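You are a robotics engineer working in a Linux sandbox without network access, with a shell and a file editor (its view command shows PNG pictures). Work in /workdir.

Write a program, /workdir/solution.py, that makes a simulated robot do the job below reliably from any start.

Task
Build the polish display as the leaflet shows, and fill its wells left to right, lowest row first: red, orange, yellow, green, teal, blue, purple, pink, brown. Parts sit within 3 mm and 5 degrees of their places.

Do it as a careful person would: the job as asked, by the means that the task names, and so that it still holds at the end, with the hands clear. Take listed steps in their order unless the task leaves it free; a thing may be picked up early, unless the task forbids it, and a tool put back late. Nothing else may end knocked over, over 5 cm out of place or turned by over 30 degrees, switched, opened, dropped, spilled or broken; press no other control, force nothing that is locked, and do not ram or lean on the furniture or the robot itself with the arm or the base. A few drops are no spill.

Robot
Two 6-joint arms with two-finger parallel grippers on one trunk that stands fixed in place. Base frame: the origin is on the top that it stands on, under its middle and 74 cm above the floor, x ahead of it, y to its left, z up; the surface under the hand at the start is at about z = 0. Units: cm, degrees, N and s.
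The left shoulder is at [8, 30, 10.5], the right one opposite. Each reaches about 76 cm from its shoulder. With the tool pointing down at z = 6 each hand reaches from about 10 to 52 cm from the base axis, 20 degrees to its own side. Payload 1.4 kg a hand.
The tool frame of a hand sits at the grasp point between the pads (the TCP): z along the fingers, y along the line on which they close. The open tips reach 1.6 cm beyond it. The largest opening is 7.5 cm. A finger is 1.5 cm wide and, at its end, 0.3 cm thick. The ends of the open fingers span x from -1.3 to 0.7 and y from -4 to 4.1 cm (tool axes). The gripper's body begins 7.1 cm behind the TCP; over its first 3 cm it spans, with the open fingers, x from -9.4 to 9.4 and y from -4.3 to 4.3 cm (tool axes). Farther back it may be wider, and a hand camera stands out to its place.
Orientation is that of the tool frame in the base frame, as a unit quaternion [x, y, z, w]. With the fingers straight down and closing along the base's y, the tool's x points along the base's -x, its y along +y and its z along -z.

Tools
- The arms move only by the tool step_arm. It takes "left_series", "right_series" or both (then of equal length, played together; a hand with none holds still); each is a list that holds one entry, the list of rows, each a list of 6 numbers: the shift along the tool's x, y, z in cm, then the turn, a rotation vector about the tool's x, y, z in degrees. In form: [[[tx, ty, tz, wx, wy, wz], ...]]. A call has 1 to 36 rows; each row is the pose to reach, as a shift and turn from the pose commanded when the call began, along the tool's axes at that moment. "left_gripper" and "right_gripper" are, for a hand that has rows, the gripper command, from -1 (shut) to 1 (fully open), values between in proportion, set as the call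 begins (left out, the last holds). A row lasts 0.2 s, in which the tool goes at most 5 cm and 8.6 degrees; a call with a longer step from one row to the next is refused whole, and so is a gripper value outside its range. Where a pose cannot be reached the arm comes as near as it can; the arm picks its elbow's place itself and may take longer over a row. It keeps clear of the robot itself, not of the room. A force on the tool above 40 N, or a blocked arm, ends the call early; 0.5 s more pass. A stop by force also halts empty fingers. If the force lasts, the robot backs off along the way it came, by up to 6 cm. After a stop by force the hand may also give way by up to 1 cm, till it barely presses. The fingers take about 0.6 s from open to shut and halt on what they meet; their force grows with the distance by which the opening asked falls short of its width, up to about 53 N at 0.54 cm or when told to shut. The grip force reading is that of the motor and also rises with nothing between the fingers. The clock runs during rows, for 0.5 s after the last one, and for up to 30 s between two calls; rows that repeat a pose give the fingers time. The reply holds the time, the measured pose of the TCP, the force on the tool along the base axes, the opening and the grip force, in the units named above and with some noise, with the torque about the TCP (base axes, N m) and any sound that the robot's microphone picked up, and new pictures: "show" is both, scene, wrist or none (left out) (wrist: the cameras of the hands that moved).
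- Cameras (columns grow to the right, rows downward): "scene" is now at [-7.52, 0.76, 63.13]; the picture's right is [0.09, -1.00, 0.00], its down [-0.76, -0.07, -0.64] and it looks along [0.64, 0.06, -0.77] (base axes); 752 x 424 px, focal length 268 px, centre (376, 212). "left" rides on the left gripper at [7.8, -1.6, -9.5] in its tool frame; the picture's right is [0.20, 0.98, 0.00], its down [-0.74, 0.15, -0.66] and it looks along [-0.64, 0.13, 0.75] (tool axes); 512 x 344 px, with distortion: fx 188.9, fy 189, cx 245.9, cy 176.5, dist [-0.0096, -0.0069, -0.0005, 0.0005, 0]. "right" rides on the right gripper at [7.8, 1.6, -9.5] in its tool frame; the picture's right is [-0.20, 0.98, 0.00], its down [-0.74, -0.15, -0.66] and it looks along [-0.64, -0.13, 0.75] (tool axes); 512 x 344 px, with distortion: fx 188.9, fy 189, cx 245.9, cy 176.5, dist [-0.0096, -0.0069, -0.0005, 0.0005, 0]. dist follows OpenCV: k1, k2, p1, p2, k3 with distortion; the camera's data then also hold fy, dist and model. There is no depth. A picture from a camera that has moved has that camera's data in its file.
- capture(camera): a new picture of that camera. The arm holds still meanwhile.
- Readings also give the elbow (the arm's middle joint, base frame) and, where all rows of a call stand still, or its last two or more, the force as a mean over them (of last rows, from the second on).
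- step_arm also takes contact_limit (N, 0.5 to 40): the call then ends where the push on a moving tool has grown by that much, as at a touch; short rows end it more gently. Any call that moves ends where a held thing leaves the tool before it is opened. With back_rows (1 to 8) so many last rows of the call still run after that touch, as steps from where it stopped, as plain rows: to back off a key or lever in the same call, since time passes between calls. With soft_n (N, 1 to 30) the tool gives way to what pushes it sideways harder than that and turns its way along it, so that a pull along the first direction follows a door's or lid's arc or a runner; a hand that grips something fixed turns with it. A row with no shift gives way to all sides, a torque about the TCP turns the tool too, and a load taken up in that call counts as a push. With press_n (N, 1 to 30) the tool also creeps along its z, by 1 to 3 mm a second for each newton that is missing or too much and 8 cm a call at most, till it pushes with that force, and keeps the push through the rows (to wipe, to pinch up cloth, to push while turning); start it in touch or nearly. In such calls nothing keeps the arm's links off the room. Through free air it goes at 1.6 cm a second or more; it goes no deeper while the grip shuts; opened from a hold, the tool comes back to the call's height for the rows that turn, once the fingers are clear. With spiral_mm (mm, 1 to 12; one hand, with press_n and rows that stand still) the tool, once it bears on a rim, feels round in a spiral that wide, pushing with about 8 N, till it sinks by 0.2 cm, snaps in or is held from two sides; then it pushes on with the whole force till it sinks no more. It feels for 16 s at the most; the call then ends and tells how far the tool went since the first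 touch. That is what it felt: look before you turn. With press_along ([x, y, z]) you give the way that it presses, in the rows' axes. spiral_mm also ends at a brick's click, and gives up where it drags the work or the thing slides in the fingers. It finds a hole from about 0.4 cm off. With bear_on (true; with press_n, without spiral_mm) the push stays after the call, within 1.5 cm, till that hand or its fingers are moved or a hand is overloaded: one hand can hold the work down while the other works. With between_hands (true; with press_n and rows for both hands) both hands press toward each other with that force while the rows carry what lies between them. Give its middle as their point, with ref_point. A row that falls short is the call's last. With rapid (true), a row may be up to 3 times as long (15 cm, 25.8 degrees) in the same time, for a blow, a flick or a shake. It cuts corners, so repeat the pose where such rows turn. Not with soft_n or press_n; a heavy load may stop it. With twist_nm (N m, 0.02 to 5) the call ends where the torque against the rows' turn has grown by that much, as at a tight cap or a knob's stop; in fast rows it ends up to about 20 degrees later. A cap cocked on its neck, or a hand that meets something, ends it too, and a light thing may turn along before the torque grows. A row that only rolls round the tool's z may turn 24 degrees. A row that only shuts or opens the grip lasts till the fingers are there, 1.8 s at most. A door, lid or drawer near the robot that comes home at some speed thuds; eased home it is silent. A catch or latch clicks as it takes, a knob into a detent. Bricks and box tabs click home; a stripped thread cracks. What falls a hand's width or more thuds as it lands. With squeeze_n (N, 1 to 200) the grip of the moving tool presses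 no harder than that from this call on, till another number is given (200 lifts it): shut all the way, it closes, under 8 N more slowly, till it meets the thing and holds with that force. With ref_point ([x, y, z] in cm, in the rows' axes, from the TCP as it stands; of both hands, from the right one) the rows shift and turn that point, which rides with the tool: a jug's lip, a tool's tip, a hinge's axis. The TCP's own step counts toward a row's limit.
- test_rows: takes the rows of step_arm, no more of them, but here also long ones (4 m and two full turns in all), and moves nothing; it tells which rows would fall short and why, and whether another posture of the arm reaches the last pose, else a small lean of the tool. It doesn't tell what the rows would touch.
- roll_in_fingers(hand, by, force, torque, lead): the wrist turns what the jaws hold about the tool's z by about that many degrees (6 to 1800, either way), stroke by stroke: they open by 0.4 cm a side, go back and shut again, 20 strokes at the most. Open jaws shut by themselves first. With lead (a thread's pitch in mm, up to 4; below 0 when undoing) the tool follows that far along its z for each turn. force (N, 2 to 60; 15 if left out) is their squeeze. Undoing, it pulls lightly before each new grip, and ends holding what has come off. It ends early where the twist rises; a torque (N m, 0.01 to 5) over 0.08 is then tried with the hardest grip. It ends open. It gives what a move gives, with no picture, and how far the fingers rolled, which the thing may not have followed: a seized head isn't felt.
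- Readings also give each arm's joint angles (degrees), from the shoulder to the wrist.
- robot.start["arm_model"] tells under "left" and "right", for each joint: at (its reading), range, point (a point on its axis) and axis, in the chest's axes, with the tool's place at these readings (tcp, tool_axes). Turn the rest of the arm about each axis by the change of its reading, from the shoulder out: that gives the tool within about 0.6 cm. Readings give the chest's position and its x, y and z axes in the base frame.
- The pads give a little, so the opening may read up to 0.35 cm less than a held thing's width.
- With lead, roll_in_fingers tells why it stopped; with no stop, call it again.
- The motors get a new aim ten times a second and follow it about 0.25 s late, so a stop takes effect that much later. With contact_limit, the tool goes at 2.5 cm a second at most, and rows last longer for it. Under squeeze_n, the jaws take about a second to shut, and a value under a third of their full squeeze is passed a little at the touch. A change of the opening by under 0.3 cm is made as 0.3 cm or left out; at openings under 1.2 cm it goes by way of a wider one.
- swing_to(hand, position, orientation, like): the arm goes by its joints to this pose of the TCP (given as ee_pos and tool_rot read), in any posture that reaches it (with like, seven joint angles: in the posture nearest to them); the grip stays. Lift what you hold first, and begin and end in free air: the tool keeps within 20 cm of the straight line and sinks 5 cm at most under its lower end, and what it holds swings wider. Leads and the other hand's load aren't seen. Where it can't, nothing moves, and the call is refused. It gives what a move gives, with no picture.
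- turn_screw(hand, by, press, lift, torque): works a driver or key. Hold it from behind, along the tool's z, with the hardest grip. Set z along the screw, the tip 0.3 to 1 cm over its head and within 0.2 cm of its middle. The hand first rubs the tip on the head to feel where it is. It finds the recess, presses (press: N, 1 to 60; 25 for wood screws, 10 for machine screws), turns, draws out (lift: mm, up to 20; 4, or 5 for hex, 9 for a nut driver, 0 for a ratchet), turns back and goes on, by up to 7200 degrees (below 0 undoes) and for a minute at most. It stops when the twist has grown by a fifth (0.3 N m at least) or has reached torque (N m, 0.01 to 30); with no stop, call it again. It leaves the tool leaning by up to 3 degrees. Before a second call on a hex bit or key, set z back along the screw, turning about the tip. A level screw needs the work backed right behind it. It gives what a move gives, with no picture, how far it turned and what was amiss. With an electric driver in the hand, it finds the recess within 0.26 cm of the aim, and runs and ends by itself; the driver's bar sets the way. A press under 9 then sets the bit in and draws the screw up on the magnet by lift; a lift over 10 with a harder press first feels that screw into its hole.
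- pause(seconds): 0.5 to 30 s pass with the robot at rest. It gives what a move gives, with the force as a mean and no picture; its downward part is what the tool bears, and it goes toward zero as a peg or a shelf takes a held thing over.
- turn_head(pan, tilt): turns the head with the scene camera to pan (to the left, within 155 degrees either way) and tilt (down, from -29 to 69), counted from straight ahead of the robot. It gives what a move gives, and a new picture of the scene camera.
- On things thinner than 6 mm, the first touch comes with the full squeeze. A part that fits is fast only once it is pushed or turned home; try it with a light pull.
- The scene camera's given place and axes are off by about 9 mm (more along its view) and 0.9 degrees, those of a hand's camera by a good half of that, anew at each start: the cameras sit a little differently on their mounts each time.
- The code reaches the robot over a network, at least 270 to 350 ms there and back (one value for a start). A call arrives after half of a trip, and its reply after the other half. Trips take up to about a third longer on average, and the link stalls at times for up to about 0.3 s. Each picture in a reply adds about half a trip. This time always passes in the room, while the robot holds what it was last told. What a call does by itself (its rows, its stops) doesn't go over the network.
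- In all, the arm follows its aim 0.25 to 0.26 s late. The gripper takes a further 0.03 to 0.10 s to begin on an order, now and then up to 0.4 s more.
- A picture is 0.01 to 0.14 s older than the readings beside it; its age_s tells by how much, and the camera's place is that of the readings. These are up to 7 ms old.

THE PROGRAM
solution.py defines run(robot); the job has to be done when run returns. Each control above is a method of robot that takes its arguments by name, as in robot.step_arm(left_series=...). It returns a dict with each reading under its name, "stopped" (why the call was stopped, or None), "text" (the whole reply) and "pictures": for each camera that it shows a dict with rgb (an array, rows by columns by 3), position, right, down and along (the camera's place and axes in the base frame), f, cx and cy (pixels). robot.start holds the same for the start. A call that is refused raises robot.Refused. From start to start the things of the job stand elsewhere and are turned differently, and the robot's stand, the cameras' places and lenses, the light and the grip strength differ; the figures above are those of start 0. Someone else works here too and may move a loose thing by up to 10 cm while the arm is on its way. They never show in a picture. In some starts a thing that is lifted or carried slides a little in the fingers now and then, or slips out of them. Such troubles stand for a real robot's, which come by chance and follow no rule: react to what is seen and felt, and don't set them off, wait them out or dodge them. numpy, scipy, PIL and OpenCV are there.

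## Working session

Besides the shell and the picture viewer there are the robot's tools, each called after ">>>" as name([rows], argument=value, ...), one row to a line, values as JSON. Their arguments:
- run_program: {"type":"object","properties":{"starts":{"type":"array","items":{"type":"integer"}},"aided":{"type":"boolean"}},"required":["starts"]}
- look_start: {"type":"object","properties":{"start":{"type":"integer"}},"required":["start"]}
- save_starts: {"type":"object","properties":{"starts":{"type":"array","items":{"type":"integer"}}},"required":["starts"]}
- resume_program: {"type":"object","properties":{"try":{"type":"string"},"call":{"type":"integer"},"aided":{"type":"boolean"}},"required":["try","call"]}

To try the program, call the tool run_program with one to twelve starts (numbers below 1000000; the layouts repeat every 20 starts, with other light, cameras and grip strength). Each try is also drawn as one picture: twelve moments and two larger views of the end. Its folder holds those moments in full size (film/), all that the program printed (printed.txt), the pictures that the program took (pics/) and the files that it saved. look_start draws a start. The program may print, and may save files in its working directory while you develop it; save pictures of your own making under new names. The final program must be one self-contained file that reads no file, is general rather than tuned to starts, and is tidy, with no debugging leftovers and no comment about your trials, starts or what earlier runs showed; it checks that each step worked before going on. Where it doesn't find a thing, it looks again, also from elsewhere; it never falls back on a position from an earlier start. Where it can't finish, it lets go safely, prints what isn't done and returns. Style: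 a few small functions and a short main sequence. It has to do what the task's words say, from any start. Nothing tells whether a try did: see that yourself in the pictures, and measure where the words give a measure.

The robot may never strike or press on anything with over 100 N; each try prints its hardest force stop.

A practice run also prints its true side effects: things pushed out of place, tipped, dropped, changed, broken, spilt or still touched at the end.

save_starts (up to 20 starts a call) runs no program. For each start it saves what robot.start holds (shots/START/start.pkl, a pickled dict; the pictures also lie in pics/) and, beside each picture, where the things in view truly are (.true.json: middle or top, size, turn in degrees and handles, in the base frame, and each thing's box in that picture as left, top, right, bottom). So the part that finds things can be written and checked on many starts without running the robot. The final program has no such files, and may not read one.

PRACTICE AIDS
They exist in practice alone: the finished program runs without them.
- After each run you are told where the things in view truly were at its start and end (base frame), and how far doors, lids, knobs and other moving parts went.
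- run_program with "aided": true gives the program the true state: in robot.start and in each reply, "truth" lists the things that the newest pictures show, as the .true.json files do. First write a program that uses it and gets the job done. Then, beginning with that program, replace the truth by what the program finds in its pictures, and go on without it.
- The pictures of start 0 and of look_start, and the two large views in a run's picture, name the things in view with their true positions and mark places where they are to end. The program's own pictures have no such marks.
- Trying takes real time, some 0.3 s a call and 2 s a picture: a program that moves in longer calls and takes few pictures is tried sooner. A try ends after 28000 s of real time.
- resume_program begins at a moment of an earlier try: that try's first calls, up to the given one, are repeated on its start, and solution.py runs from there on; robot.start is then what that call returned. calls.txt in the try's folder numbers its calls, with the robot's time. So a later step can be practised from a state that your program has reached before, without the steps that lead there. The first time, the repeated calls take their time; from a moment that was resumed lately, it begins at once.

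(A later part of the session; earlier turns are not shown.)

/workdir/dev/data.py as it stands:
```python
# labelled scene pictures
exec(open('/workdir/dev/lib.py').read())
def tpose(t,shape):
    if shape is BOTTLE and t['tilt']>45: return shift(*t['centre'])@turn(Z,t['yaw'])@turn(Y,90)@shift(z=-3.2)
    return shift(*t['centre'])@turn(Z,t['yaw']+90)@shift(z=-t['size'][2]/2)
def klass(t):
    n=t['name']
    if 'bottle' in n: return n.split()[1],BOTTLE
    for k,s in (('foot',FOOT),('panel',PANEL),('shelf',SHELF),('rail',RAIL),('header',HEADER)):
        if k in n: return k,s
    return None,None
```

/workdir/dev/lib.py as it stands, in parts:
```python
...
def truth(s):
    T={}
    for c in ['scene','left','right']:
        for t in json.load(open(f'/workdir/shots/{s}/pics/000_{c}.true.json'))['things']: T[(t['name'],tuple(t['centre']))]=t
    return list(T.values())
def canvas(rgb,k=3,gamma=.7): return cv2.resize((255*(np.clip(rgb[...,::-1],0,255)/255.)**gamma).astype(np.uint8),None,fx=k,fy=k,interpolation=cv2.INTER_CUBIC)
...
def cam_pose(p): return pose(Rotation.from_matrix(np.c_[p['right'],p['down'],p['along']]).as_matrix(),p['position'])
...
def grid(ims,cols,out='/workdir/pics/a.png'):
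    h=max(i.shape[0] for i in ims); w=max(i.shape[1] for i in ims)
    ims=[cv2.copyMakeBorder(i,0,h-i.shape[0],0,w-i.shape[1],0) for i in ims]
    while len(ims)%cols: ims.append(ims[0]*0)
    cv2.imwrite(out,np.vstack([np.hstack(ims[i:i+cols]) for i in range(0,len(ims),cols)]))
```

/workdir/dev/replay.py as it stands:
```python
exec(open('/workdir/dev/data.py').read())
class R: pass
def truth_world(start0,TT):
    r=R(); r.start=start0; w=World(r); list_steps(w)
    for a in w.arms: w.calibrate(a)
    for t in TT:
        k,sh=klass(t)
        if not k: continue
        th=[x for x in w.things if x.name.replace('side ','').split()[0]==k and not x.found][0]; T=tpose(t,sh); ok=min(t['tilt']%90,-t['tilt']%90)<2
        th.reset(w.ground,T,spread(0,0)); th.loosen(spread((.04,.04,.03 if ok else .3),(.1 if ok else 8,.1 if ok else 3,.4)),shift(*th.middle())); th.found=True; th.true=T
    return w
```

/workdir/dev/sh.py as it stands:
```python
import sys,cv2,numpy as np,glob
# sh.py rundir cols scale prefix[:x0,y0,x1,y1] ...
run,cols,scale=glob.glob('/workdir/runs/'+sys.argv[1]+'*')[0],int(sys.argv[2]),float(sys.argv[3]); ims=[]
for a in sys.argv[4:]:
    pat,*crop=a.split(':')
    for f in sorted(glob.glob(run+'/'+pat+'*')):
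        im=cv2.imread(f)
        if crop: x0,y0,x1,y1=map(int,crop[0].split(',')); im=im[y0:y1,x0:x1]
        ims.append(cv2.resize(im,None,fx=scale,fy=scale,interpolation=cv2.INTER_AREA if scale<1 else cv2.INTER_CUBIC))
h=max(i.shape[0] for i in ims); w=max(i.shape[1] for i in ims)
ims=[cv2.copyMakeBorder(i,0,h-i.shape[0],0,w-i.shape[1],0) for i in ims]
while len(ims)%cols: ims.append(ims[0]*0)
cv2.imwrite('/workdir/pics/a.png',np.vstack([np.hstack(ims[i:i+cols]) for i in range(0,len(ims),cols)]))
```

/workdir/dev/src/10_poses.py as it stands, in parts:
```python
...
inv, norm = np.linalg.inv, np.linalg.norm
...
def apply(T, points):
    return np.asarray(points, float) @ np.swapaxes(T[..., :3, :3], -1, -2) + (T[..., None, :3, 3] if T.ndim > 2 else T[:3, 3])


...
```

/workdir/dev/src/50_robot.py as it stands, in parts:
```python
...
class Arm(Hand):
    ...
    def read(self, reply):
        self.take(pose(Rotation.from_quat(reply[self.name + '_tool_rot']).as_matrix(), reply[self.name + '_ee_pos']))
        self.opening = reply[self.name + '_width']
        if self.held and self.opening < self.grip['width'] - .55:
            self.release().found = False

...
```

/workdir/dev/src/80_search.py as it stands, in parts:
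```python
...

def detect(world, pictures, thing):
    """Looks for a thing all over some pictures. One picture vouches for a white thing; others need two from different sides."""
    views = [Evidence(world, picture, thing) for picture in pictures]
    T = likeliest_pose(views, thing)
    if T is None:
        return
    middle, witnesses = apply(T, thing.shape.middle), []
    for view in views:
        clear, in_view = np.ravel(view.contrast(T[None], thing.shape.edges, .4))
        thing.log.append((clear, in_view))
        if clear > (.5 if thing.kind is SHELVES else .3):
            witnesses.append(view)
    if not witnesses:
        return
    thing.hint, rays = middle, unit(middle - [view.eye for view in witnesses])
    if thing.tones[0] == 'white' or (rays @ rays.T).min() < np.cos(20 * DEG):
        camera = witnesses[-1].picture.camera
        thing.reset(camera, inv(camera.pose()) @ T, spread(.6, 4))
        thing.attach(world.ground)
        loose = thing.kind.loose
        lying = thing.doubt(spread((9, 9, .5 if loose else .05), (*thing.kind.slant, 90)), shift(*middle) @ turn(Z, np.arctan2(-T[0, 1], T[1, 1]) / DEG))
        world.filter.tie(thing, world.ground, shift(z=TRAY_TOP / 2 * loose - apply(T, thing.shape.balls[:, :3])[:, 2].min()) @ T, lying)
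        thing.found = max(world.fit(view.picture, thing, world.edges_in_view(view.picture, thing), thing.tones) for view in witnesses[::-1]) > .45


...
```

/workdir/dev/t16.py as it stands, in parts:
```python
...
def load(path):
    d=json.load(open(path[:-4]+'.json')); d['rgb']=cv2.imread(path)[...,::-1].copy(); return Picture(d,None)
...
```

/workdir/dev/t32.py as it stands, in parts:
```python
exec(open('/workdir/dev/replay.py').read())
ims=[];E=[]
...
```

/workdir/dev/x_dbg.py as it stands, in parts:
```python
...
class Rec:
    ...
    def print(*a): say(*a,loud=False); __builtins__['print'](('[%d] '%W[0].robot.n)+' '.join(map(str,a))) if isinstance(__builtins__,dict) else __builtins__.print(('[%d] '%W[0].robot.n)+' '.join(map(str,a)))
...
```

```bash
cd /workdir && grep -v "  see\|detect\|search" runs/023_start0/log.txt | grep -v "   target" | cut -c1-210
```

```text
[20]   -> plan_pick left 0.8/45@(3.6,0.0,6.3) 0s
[20] close_in left side panel 0.8/45@(3.6,0.0,6.3)
[32]   -> close_in w 0.76 err [ 0.04  0.01  0.08  0.14 -0.2  -0.02] T[30.3, 42.2, 11.0] y-94 t0 d[ 0.23 -0.14 -0.2 ] t1 8s
[33] insert left side panel
[43]   -> misfit [ 0.15 -0.07  0.56] [-0.05  0.09 -0.11 -0.41  0.23  0.31] T[34.3, 17.8, 10.6] y-90 t0 d[ 0.1   0.1  -0.18] t0 0s
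[46]   -> misfit [ 0.02 -0.13  0.2 ] [ 0.02  0.02 -0.15  0.12 -0.16  0.01] T[34.3, 17.8, 10.6] y-90 t0 d[ 0.1  -0.06 -0.23] t0 0s
[46]   -> insert OK 16s
[46]   -> plan_pick left 0.8/45@(3.6,0.0,6.3) 0s
[46] close_in left side panel 0.8/45@(3.6,0.0,6.3)
[57]   -> close_in w 0.75 err [ 0.   -0.07  0.03 -0.    0.21 -0.09] T[30.6, 47.4, 11.0] y-94 t1 d[ 0.42  0.06 -0.3 ] t0 8s
[58] insert left side panel
[69]   -> misfit [0.2  0.02 0.78] [-0.01 -0.11 -0.05 -0.29  0.47  0.56] T[34.3, 0.1, 10.6] y-90 t0 d[ 0.16 -0.04 -0.14] t0 0s
[72]   -> misfit [ 0.14 -0.07  0.44] [-0.    0.07 -0.08 -0.06  0.05  0.44] T[34.3, 0.2, 10.6] y-90 t0 d[ 0.09 -0.01 -0.17] t0 0s
[72]   -> insert OK 21s
[72]   -> plan_pick right 4.2/15@(-0.0,0.3,2.1) 0s
[72] close_in right shelf 4.2/15@(-0.0,0.3,2.1)
[82]   -> close_in w 4.14 err [ 0.06  0.01 -0.   -0.2  -0.21 -0.03] T[39.1, -17.8, 1.6] y2 t0 d[ 0.05 -0.16 -0.09] t0 8s
[83] insert right shelf
[99]   -> misfit [0.07 0.26 2.22] [   0.07    0.12    0.11    3.47   -0.27 -179.87] T[29.4, 9.0, 4.9] y90 t2 d[0.15 0.01 0.01] t1 0s
[102]   -> misfit [0.02 0.04 0.63] [ 0.02  0.03 -0.01 -0.24 -0.58 -0.08] T[29.4, 9.0, 4.8] y90 t0 d[ 0.13 -0.08 -0.01] t0 0s
[102]   -> insert OK 24s
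[102]   -> plan_pick right 4.2/30@(-0.0,0.6,1.9) 0s
[102] close_in right shelf 4.2/30@(-0.0,0.6,1.9)
[111]   -> close_in w 4.15 err [ 0.01  0.06  0.01 -0.04 -0.1   0.14] T[37.3, -10.0, 1.6] y0 t0 d[ 0.02 -0.16 -0.04] t0 7s
[112] insert right shelf
[127]   -> misfit [0.05 0.46 2.62] [  0.04   0.04   0.26  -4.04  -0.8  179.86] T[34.4, 9.0, 8.4] y90 t1 d[ 0.15 -0.11  0.12] t2 0s
[130]   -> misfit [0.09 0.04 0.78] [ 0.05  0.01  0.01 -0.1  -0.71 -0.3 ] T[34.4, 9.0, 8.3] y90 t0 d[ 0.19 -0.13 -0.02] t0 0s
[130]   -> insert OK 24s
[130]   -> plan_pick left 4.2/0@(-0.0,0.0,1.9) 0s
[130] close_in left shelf 4.2/0@(-0.0,0.0,1.9)
[141]   -> close_in w 4.14 err [-0.01 -0.02  0.02  0.04  0.11  0.16] T[29.3, 27.0, 1.6] y-4 t0 d[ 0.18 -0.13 -0.02] t0 8s
[142] hand_over left [-70. -25.  26. -46.  16.   6.]
[146] close_in right shelf 1.6/90@(0.9,7.4,0.8)
[153]   -> close_in w 1.57 err [ 0.09  0.12  0.04 -0.2  -0.15  0.1 ] T[19.9, 3.1, 13.7] y-63 t47 d[ 0.2  -0.18  0.11] t46 10s
[155] hand_over right [ 36. -31.  36. -59.  44. -53.]
[156] close_in left shelf 4.2/30@(0.0,-0.6,1.8)
[163]   -> close_in w 4.15 err [ 0.03  0.05  0.09 -0.13 -0.13 -0.05] T[14.8, 1.7, 15.0] y-44 t28 d[ 0.25 -0.17  0.17] t28 9s
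[165] insert left shelf
[176]   -> misfit [0.08 0.12 0.59] [   0.     -0.09    0.05    0.88   -0.3  -179.99] T[39.4, 8.9, 11.8] y-90 t1 d[ 0.18 -0.18 -0.02] t0 0s
[179]   -> misfit [0.13 0.08 0.86] [-0.11 -0.   -0.02 -0.36 -0.76  0.18] T[39.4, 9.0, 11.8] y-90 t0 d[ 0.06 -0.19 -0.09] t0 0s
[179]   -> insert OK 19s
[179]   -> plan_pick left 1.6/0@(-0.0,0.0,2.0) 0s
[179] close_in left rail 1.6/0@(-0.0,0.0,2.0)
[190]   -> close_in w 1.55 err [-0.13 -0.08 -0.02  0.21  0.23  0.11] T[29.6, 32.5, 1.7] y-4 t0 d[ 0.3  -0.08 -0.01] t0 7s
[191] insert left rail
[204]   -> misfit [0.09 0.39 0.61] [-0.03 -0.05  0.36 -0.33 -0.52  0.  ] T[25.9, 9.0, 3.8] y-90 t1 d[ 0.08 -0.13  0.08] t0 0s
[207]   -> misfit [0.13 0.09 1.95] [ 0.14  0.01  0.05 -0.   -1.95  0.01] T[25.9, 9.0, 3.5] y-90 t0 d[ 0.22 -0.08  0.08] t1 0s
[207]   -> insert OK 29s
[207]   -> plan_pick right c1.4/30@(0.0,-0.4,5.5) 1s
[207] close_in right red bottle c1.4/30@(0.0,-0.4,5.5)
[214]   -> close_in w 1.38 err [ 0.02  0.04  0.06 -0.5   0.25 -0.28] T[37.3, -24.3, 4.0] y-90 t0 d[ 0.07 -0.16 -0.09] t0 5s
[215] insert right red bottle
[224]   !! insert out of reach for the right arm
[224] Trying again: out of reach for the right arm.
[224] hand_over right [ 76.  -7.   1. -29. -15.  92.]
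[226] close_in left red bottle 2.6/75@(0.6,0.0,1.6)
[237]   -> close_in w 2.58 err [  0.59   0.02  -0.23  -3.72  -0.27 -12.88] T[24.7, 4.2, 19.1] y82 t56 d[ 0.63  0.1  -0.26] t63 13s
[239] hand_over left [-17. -24.  50. -45. -58.  85.]
[240] close_in right red bottle c1.4/30@(0.0,-0.4,5.5)
[249]   -> close_in w 1.39 err [-0.06 -0.06  0.01 -1.1  -0.36  0.57] T[16.9, 8.3, 12.6] y79 t33 d[ 0.05 -0.03  0.18] t33 10s
[251] insert right red bottle
[261]   -> misfit [0.11 0.36 2.23] [ 0.08  0.01  0.33 -0.3  -1.43 -1.68] T[29.4, 14.4, 7.9] y-1 t3 d[ 0.18 -0.32  0.04] t1 0s
[264]   -> misfit [0.14 0.13 0.85] [-0.04  0.11  0.11  0.31  0.7   0.37] T[29.4, 14.2, 7.8] y-1 t0 d[ 0.18 -0.05 -0.08] t1 0s
[264]   -> insert OK 18s
[264]   -> plan_pick right 2.6/15@(-0.0,0.3,3.4) 1s
[264] close_in right orange bottle 2.6/15@(-0.0,0.3,3.4)
[272]   -> close_in w 2.49 err [0.13 0.02 0.01 0.12 0.15 0.13] T[30.6, -31.1, 4.0] y-174 t0 d[-0.07 -0.11  0.05] t0 6s
[273] insert right orange bottle
[284]   -> misfit [0.05 0.2  0.3 ] [   0.07    0.05    0.21   -0.02    0.37 -179.81] T[29.5, 9.0, 7.8] y-90 t1 d[ 0.11 -0.11  0.01] t0 0s
[285]   !! insert the orange bottle did not go in
[285] Trying again: the orange bottle did not go in.
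[285] insert right orange bottle
[297]   -> misfit [0.09 0.1  0.99] [   0.05    0.14    0.1    -1.39    0.68 -179.87] T[29.5, 9.0, 7.8] y-91 t2 d[ 0.15 -0.03 -0.1 ] t1 0s
[300]   -> misfit [0.17 0.1  0.67] [ 0.1   0.15  0.09 -0.27 -0.46  0.41] T[29.5, 9.0, 7.8] y-90 t0 d[ 0.12  0.03 -0.11] t0 0s
[300]   -> insert OK 18s
[300]   -> plan_pick right 2.6/15@(-0.0,0.3,3.4) 1s
[300] close_in right yellow bottle 2.6/15@(-0.0,0.3,3.4)
[308]   -> close_in w 2.50 err [-0.05 -0.03 -0.02  0.18  0.02  0.33] T[49.8, -25.1, 4.0] y151 t0 d[ 0.04 -0.18 -0.16] t0 6s
[309] insert right yellow bottle
[320]   -> misfit [0.59 0.23 1.58] [  0.23   0.56   0.2   -1.31   2.11 179.92] T[29.5, 3.8, 7.8] y-89 t1 d[ 0.2   0.52 -0.  ] t1 0s
[321]   !! insert the yellow bottle did not go in
[321] Trying again: the yellow bottle did not go in.
[321] insert right yellow bottle
[328]   -> misfit [ 0.55 -0.36  4.76] [  0.03   0.59  -0.47   6.92  -2.24 178.85] T[29.4, 3.8, 7.8] y-91 t2 d[ 0.39  0.39 -0.68] t5 0s
[329]   !! insert the yellow bottle did not go in
[329] Trying again: the yellow bottle did not go in.
[329] insert right yellow bottle
[336]   -> misfit [ 0.37 -0.2   2.09] [ -0.19   0.26  -0.23   2.22   0.93 178.57] T[29.2, 3.8, 7.9] y-92 t4 d[ 0.2   0.19 -0.53] t1 0s
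[337]   !! insert the yellow bottle did not go in
[337] Trying again: the yellow bottle did not go in.
[337] insert right yellow bottle
[345]   -> misfit [ 0.75  1.36 10.06] [   0.63   -0.11    1.16   12.91    2.51 -174.34] T[29.6, 3.6, 8.8] y-89 t9 d[ 0.08 -0.13 -0.07] t8 0s
[346]   !! insert the yellow bottle did not go in
[346] Trying again: the yellow bottle did not go in.
[346] insert right yellow bottle
[357] seated 8 misses 6 clock 992.0 real 514
```

View /workdir/runs/023_start0/film.png

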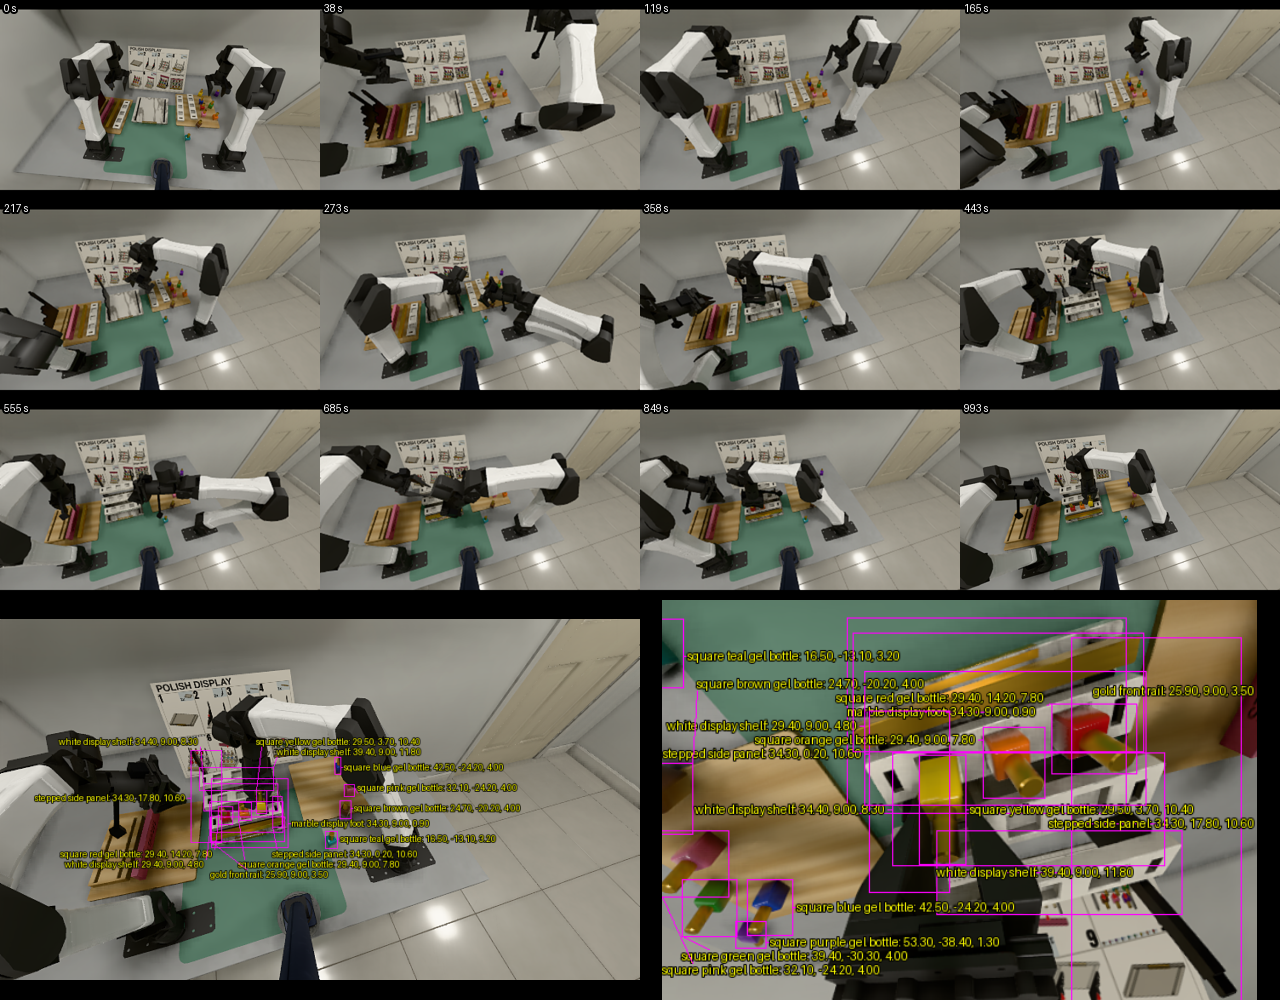

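```bash
cd /workdir && awk '/^\[273\]/,/^\[329\]/' runs/023_start0/log.txt | grep "see\|target" | cut -c1-200 | head -50; python3 dev/sh.py 023 2 .75 d282 d284 d320
```

```text
[278]   see left foot 0.93 side 0.98 side 0.88 shel 0.87 rail 0.36 oran 0.80
[278]   see right foot 0.54 side 0.75 side 0.91 shel 0.68 shel 0.72 shel 0.92 rail 0.92 oran 0.58
[278]    target orange bottle True T[29.5, 8.8, 12.1] y-91 t10 d[ 0.15 -0.17  0.01] t11
[280]   see left foot 0.91 side 0.98 side 0.91 shel 0.85 rail 0.34 oran 0.85
[280]   see right foot 0.44 side 0.74 side 0.83 shel 0.72 shel 0.69 shel 0.87 rail 0.91 oran 0.55
[280]    target orange bottle True T[29.7, 8.8, 10.6] y-90 t9 d[ 0.13 -0.13  0.08] t9
[282]   see left foot 0.92 side 0.98 side 0.89 shel 0.85 rail 0.31 oran 0.72
[282]   see right foot 0.59 side 0.74 side 0.80 shel 0.76 shel 0.67 shel 0.86 rail 0.93 oran 0.50
[282]    target orange bottle True T[29.5, 9.0, 10.6] y-89 t9 d[ 0.16 -0.17  0.03] t10
[284]   see left foot 0.95 side 1.00 side 0.92 shel 0.92 rail 0.28
[284]   see right foot 0.86 side 0.94 shel 0.68 shel 0.74 shel 0.83 rail 0.69 oran 0.36
[284]    target orange bottle False T[29.5, 9.0, 7.8] y-90 t1 d[ 0.11 -0.11  0.01] t0
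[289]   see left foot 0.86 side 0.97 side 0.75 shel 0.85 shel 0.88 shel 0.89 rail 0.74 oran 0.75
[289]   see right foot 0.45 side 0.84 side 0.91 shel 0.86 shel 0.67 shel 0.93 rail 0.84 oran 0.43
[289]    target orange bottle True T[29.5, 8.9, 11.9] y-90 t9 d[ 0.18 -0.42  0.04] t12
[291]   see left foot 0.85 side 0.98 side 0.74 shel 0.86 shel 0.94 shel 0.89 rail 0.77 oran 0.70
[291]   see right foot 0.51 side 0.77 side 0.87 shel 0.78 shel 0.71 shel 0.88 rail 0.94 oran 0.52
[291]    target orange bottle True T[29.6, 9.2, 10.7] y-89 t8 d[ 0.15 -0.21  0.06] t9
[293]   see left foot 0.83 side 0.98 side 0.74 shel 0.86 shel 0.80 shel 0.88 rail 0.71 oran 0.52
[293]   see right foot 0.51 side 0.67 side 0.78 shel 0.78 shel 0.67 shel 0.84 rail 0.90 oran 0.56
[293]    target orange bottle True T[29.4, 9.0, 10.4] y-90 t8 d[ 0.17 -0.18  0.09] t9
[295]   see left foot 0.83 side 0.98 side 0.75 shel 0.86 shel 0.80 shel 0.90 rail 0.73 oran 0.56
[295]   see right foot 0.79 side 0.71 side 0.74 shel 0.72 shel 0.51 shel 0.81 rail 0.92 oran 0.47
[295]    target orange bottle True T[29.5, 8.9, 10.4] y-90 t8 d[ 0.12 -0.18  0.1 ] t9
[297]   see left foot 0.83 side 1.00 side 0.71 shel 0.87 shel 0.81 shel 0.87 rail 0.79 oran 0.68
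[297]   see right foot 0.86 side 0.81 shel 0.65 shel 0.71 shel 0.89 rail 0.63 oran 0.31
[297]    target orange bottle True T[29.5, 9.0, 7.8] y-91 t2 d[ 0.15 -0.03 -0.1 ] t1
[300]   see left foot 0.86 side 0.96 side 0.73 shel 0.88 shel 0.93 shel 0.86 rail 0.70 oran 0.87
[300]   see right foot 0.66 side 0.67 side 0.76 shel 0.75 shel 0.78 shel 0.88 rail 0.62 oran 0.78
[300]    target orange bottle True T[29.5, 9.0, 7.8] y-90 t0 d[ 0.12  0.03 -0.11] t0
[303]   see right yell 0.88 gree 0.67 blue 0.64 purp 0.81
[303]    target yellow bottle True T[49.8, -25.0, 4.0] y151 t0 d[ 0.06 -0.27 -0.17] t0
[305]   see right yell 0.81
[305]    target yellow bottle True T[49.8, -25.0, 4.0] y151 t0 d[ 0.06 -0.27 -0.17] t0
[307]   see right yell 0.67
[307]    target yellow bottle True T[49.8, -25.0, 4.0] y151 t0 d[ 0.04 -0.28 -0.16] t0
[314]   see left foot 0.83 side 0.98 side 0.72 shel 0.90 shel 0.93 shel 0.90 rail 0.75 yell 0.90
[314]   see right foot 0.67 side 0.70 side 0.72 shel 0.74 shel 0.73 shel 0.86 rail 0.89 yell 0.57
[314]    target yellow bottle True T[29.5, 3.8, 12.0] y-89 t9 d[ 0.09 -0.24  0.08] t11
[316]   see left foot 0.83 side 0.96 side 0.73 shel 0.88 shel 0.89 shel 0.91 rail 0.73 yell 0.68
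[316]   see right foot 0.61 side 0.71 side 1.00 shel 0.82 shel 0.61 shel 0.85 rail 0.89 yell 0.48
[316]    target yellow bottle True T[29.7, 3.8, 10.6] y-89 t8 d[ 0.07 -0.16  0.05] t9
[318]   see left foot 0.82 side 0.94 side 0.73 shel 0.89 shel 0.86 shel 0.90 rail 0.67 yell 0.75
[318]   see right foot 0.70 side 0.67 side 0.82 shel 0.76 shel 0.66 shel 0.82 rail 0.92 yell 0.50
[318]    target yellow bottle True T[29.5, 3.8, 10.5] y-89 t9 d[ 0.11 -0.11  0.05] t9
[320]   see left foot 0.84 side 0.94 side 0.73 shel 0.90 shel 0.82 shel 0.93 rail 0.71 yell 0.66
[320]   see right foot 0.60 side 0.51 side 0.44 shel 0.46 shel 0.76 shel 0.60 rail 0.72 yell 0.49
[320]    target yellow bottle True T[29.5, 3.8, 7.8] y-89 t1 d[ 0.2   0.52 -0.  ] t1
[324]   see left foot 0.94 side 0.98 side 0.88 shel 0.99 shel 0.94 rail 0.67 yell 0.83
[324]   see right foot 0.62 side 0.70 shel 0.88 shel 0.89 shel 0.82 rail 0.75 yell 0.59
```

View /workdir/pics/a.png

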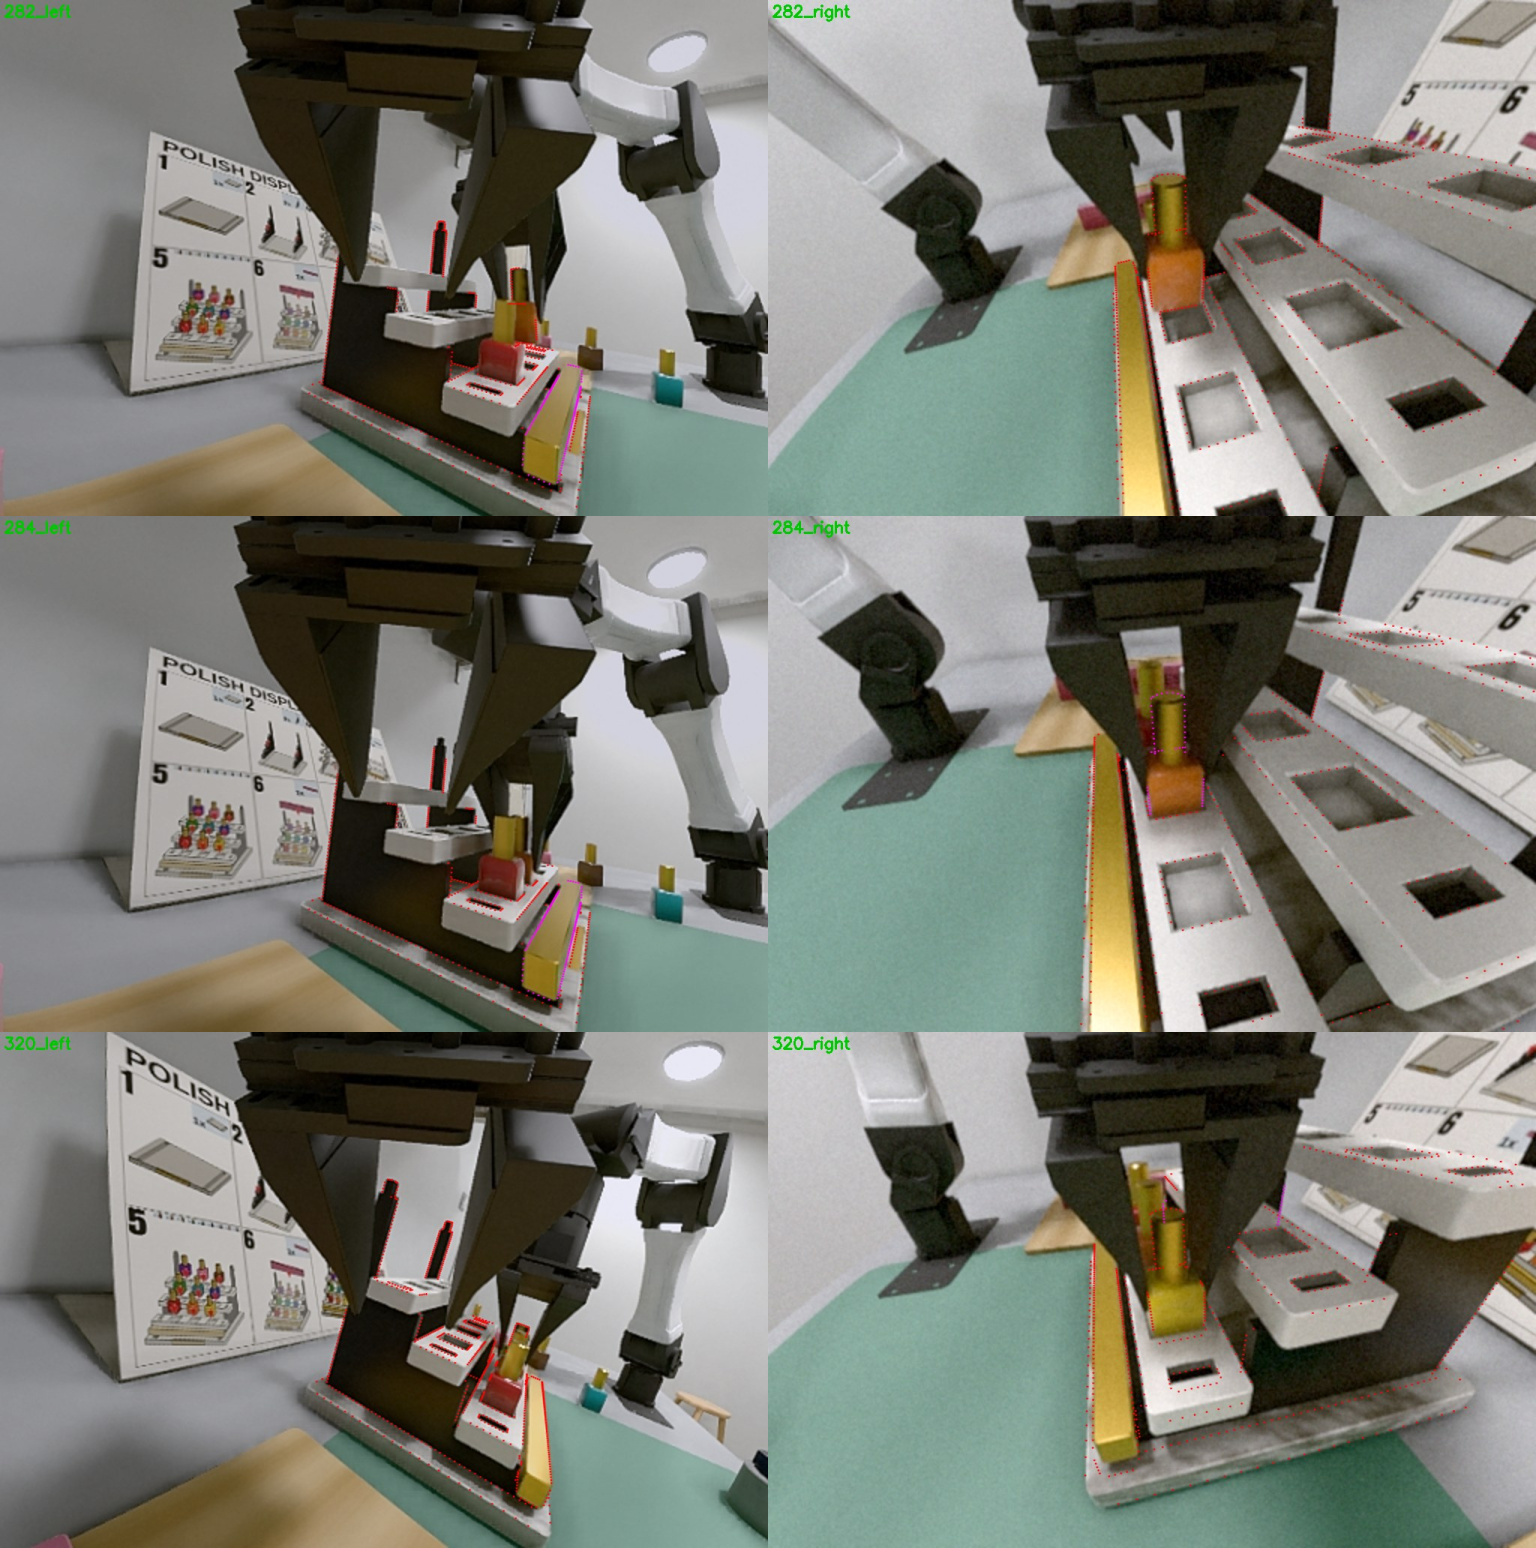

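```bash
cd /workdir && cat > dev/t33.py <<'E'
exec(open('/workdir/dev/replay.py').read())
rec=pickle.load(open('runs/023_start0/rec.pkl','rb')); ims=[]
H=None
for i,(n,k,r) in enumerate(rec):
    for t in r.get('truth') or []:
        if 'header' in t['name']: H=t
print(H)
P=np.array(H['centre']) if H else np.array([30,37,2.6])
for i,(n,k,r) in enumerate(rec[:200]):
    d=r['pictures'].get('left')
    if d is None: continue
    C=cam_pose(d); p=apply(inv(C),P); u=p[:2]/p[2]*d['f']+(d['cx'],d['cy'])
    if p[2]>3 and 30<u[0]<480 and 30<u[1]<330:
        k=p[2]/d['f']*10; M=np.array([[-k,0,130+k*u[0]],[0,-k,100+k*u[1]]])
        im=canvas(cv2.warpAffine(d['rgb'],M,(260,200),flags=cv2.INTER_CUBIC),1,.8); cv2.putText(im,'%d %s'%(i,(C[:3,3]-P).round()),(3,15),0,.5,(255,0,0),1); ims.append(im)
print(len(ims)); grid(ims[::max(1,len(ims)//10)][:10],5)
E
python3 dev/t33.py; cp pics/a.png pics/b.png; python3 dev/sh.py 023 4 .8 d228:250,200,750,600 d236:250,200,750,600;  awk '/^\[226\]/,/^\[239\]/' runs/023_start0/log.txt | cut -c1-160; grep -l header shots/*/pics/*.true.json | wc -l; python3 - <<'E'
exec(open('/workdir/dev/lib.py').read())
for s in range(20): print(s,[(t['centre'],t['yaw'],t['tilt']) for t in truth(s) if 'header' in t['name']],end=' ')
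E
```

```text
None
15
[226] close_in left red bottle 2.6/75@(0.6,0.0,1.6)
[228]   see left foot 0.50 side 0.86 shel 0.86 shel 0.98 shel 0.95 rail 0.81 red 0.78 yell 0.89 gree 0.92 blue 0.51 purp 0.87 pink 0.50 brow 0.99 head 0.99
[228]   see right foot 0.82 side 0.49 side 0.85 shel 0.89 shel 0.94 shel 0.94 rail 0.72 red 0.79 head 0.96
[228]    target red bottle True T[24.9, 4.2, 19.2] y82 t56 d[ 0.19 -0.04  0.19] t54
[230]   see left red 0.65
[230]   see right red 0.77
[230]    target red bottle True T[24.9, 4.2, 19.2] y82 t56 d[ 0.42  0.29 -0.3 ] t49
[232]   see left red 0.27
[232]   see right red 0.85
[232]    target red bottle True T[24.8, 4.2, 19.1] y82 t56 d[ 0.24 -0.12  0.22] t55
[234]   see left red 0.71
[234]   see right red 0.88
[234]    target red bottle True T[24.8, 4.2, 19.1] y82 t56 d[ 0.2  -0.13  0.17] t52
[236]   see left red 0.75
[236]   see right red 0.79
[236]    target red bottle True T[24.8, 4.2, 19.1] y82 t56 d[ 0.6   0.06 -0.22] t63
[237]   -> close_in w 2.58 err [  0.59   0.02  -0.23  -3.72  -0.27 -12.88] T[24.7, 4.2, 19.1] y82 t56 d[ 0.63  0.1  -0.26] t63 13s
[239] hand_over left [-17. -24.  50. -45. -58.  85.]
6
0 [] 1 [] 2 [] 3 [] 4 [([33.5, 33.0, 2.6], -3.0, 0)] 5 [] 6 [([28.4, 38.3, 2.6], 6.0, 0)] 7 [] 8 [] 9 [] 10 [] 11 [] 12 [] 13 [] 14 [] 15 [] 16 [] 17 [] 18 [] 19 [] 
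```

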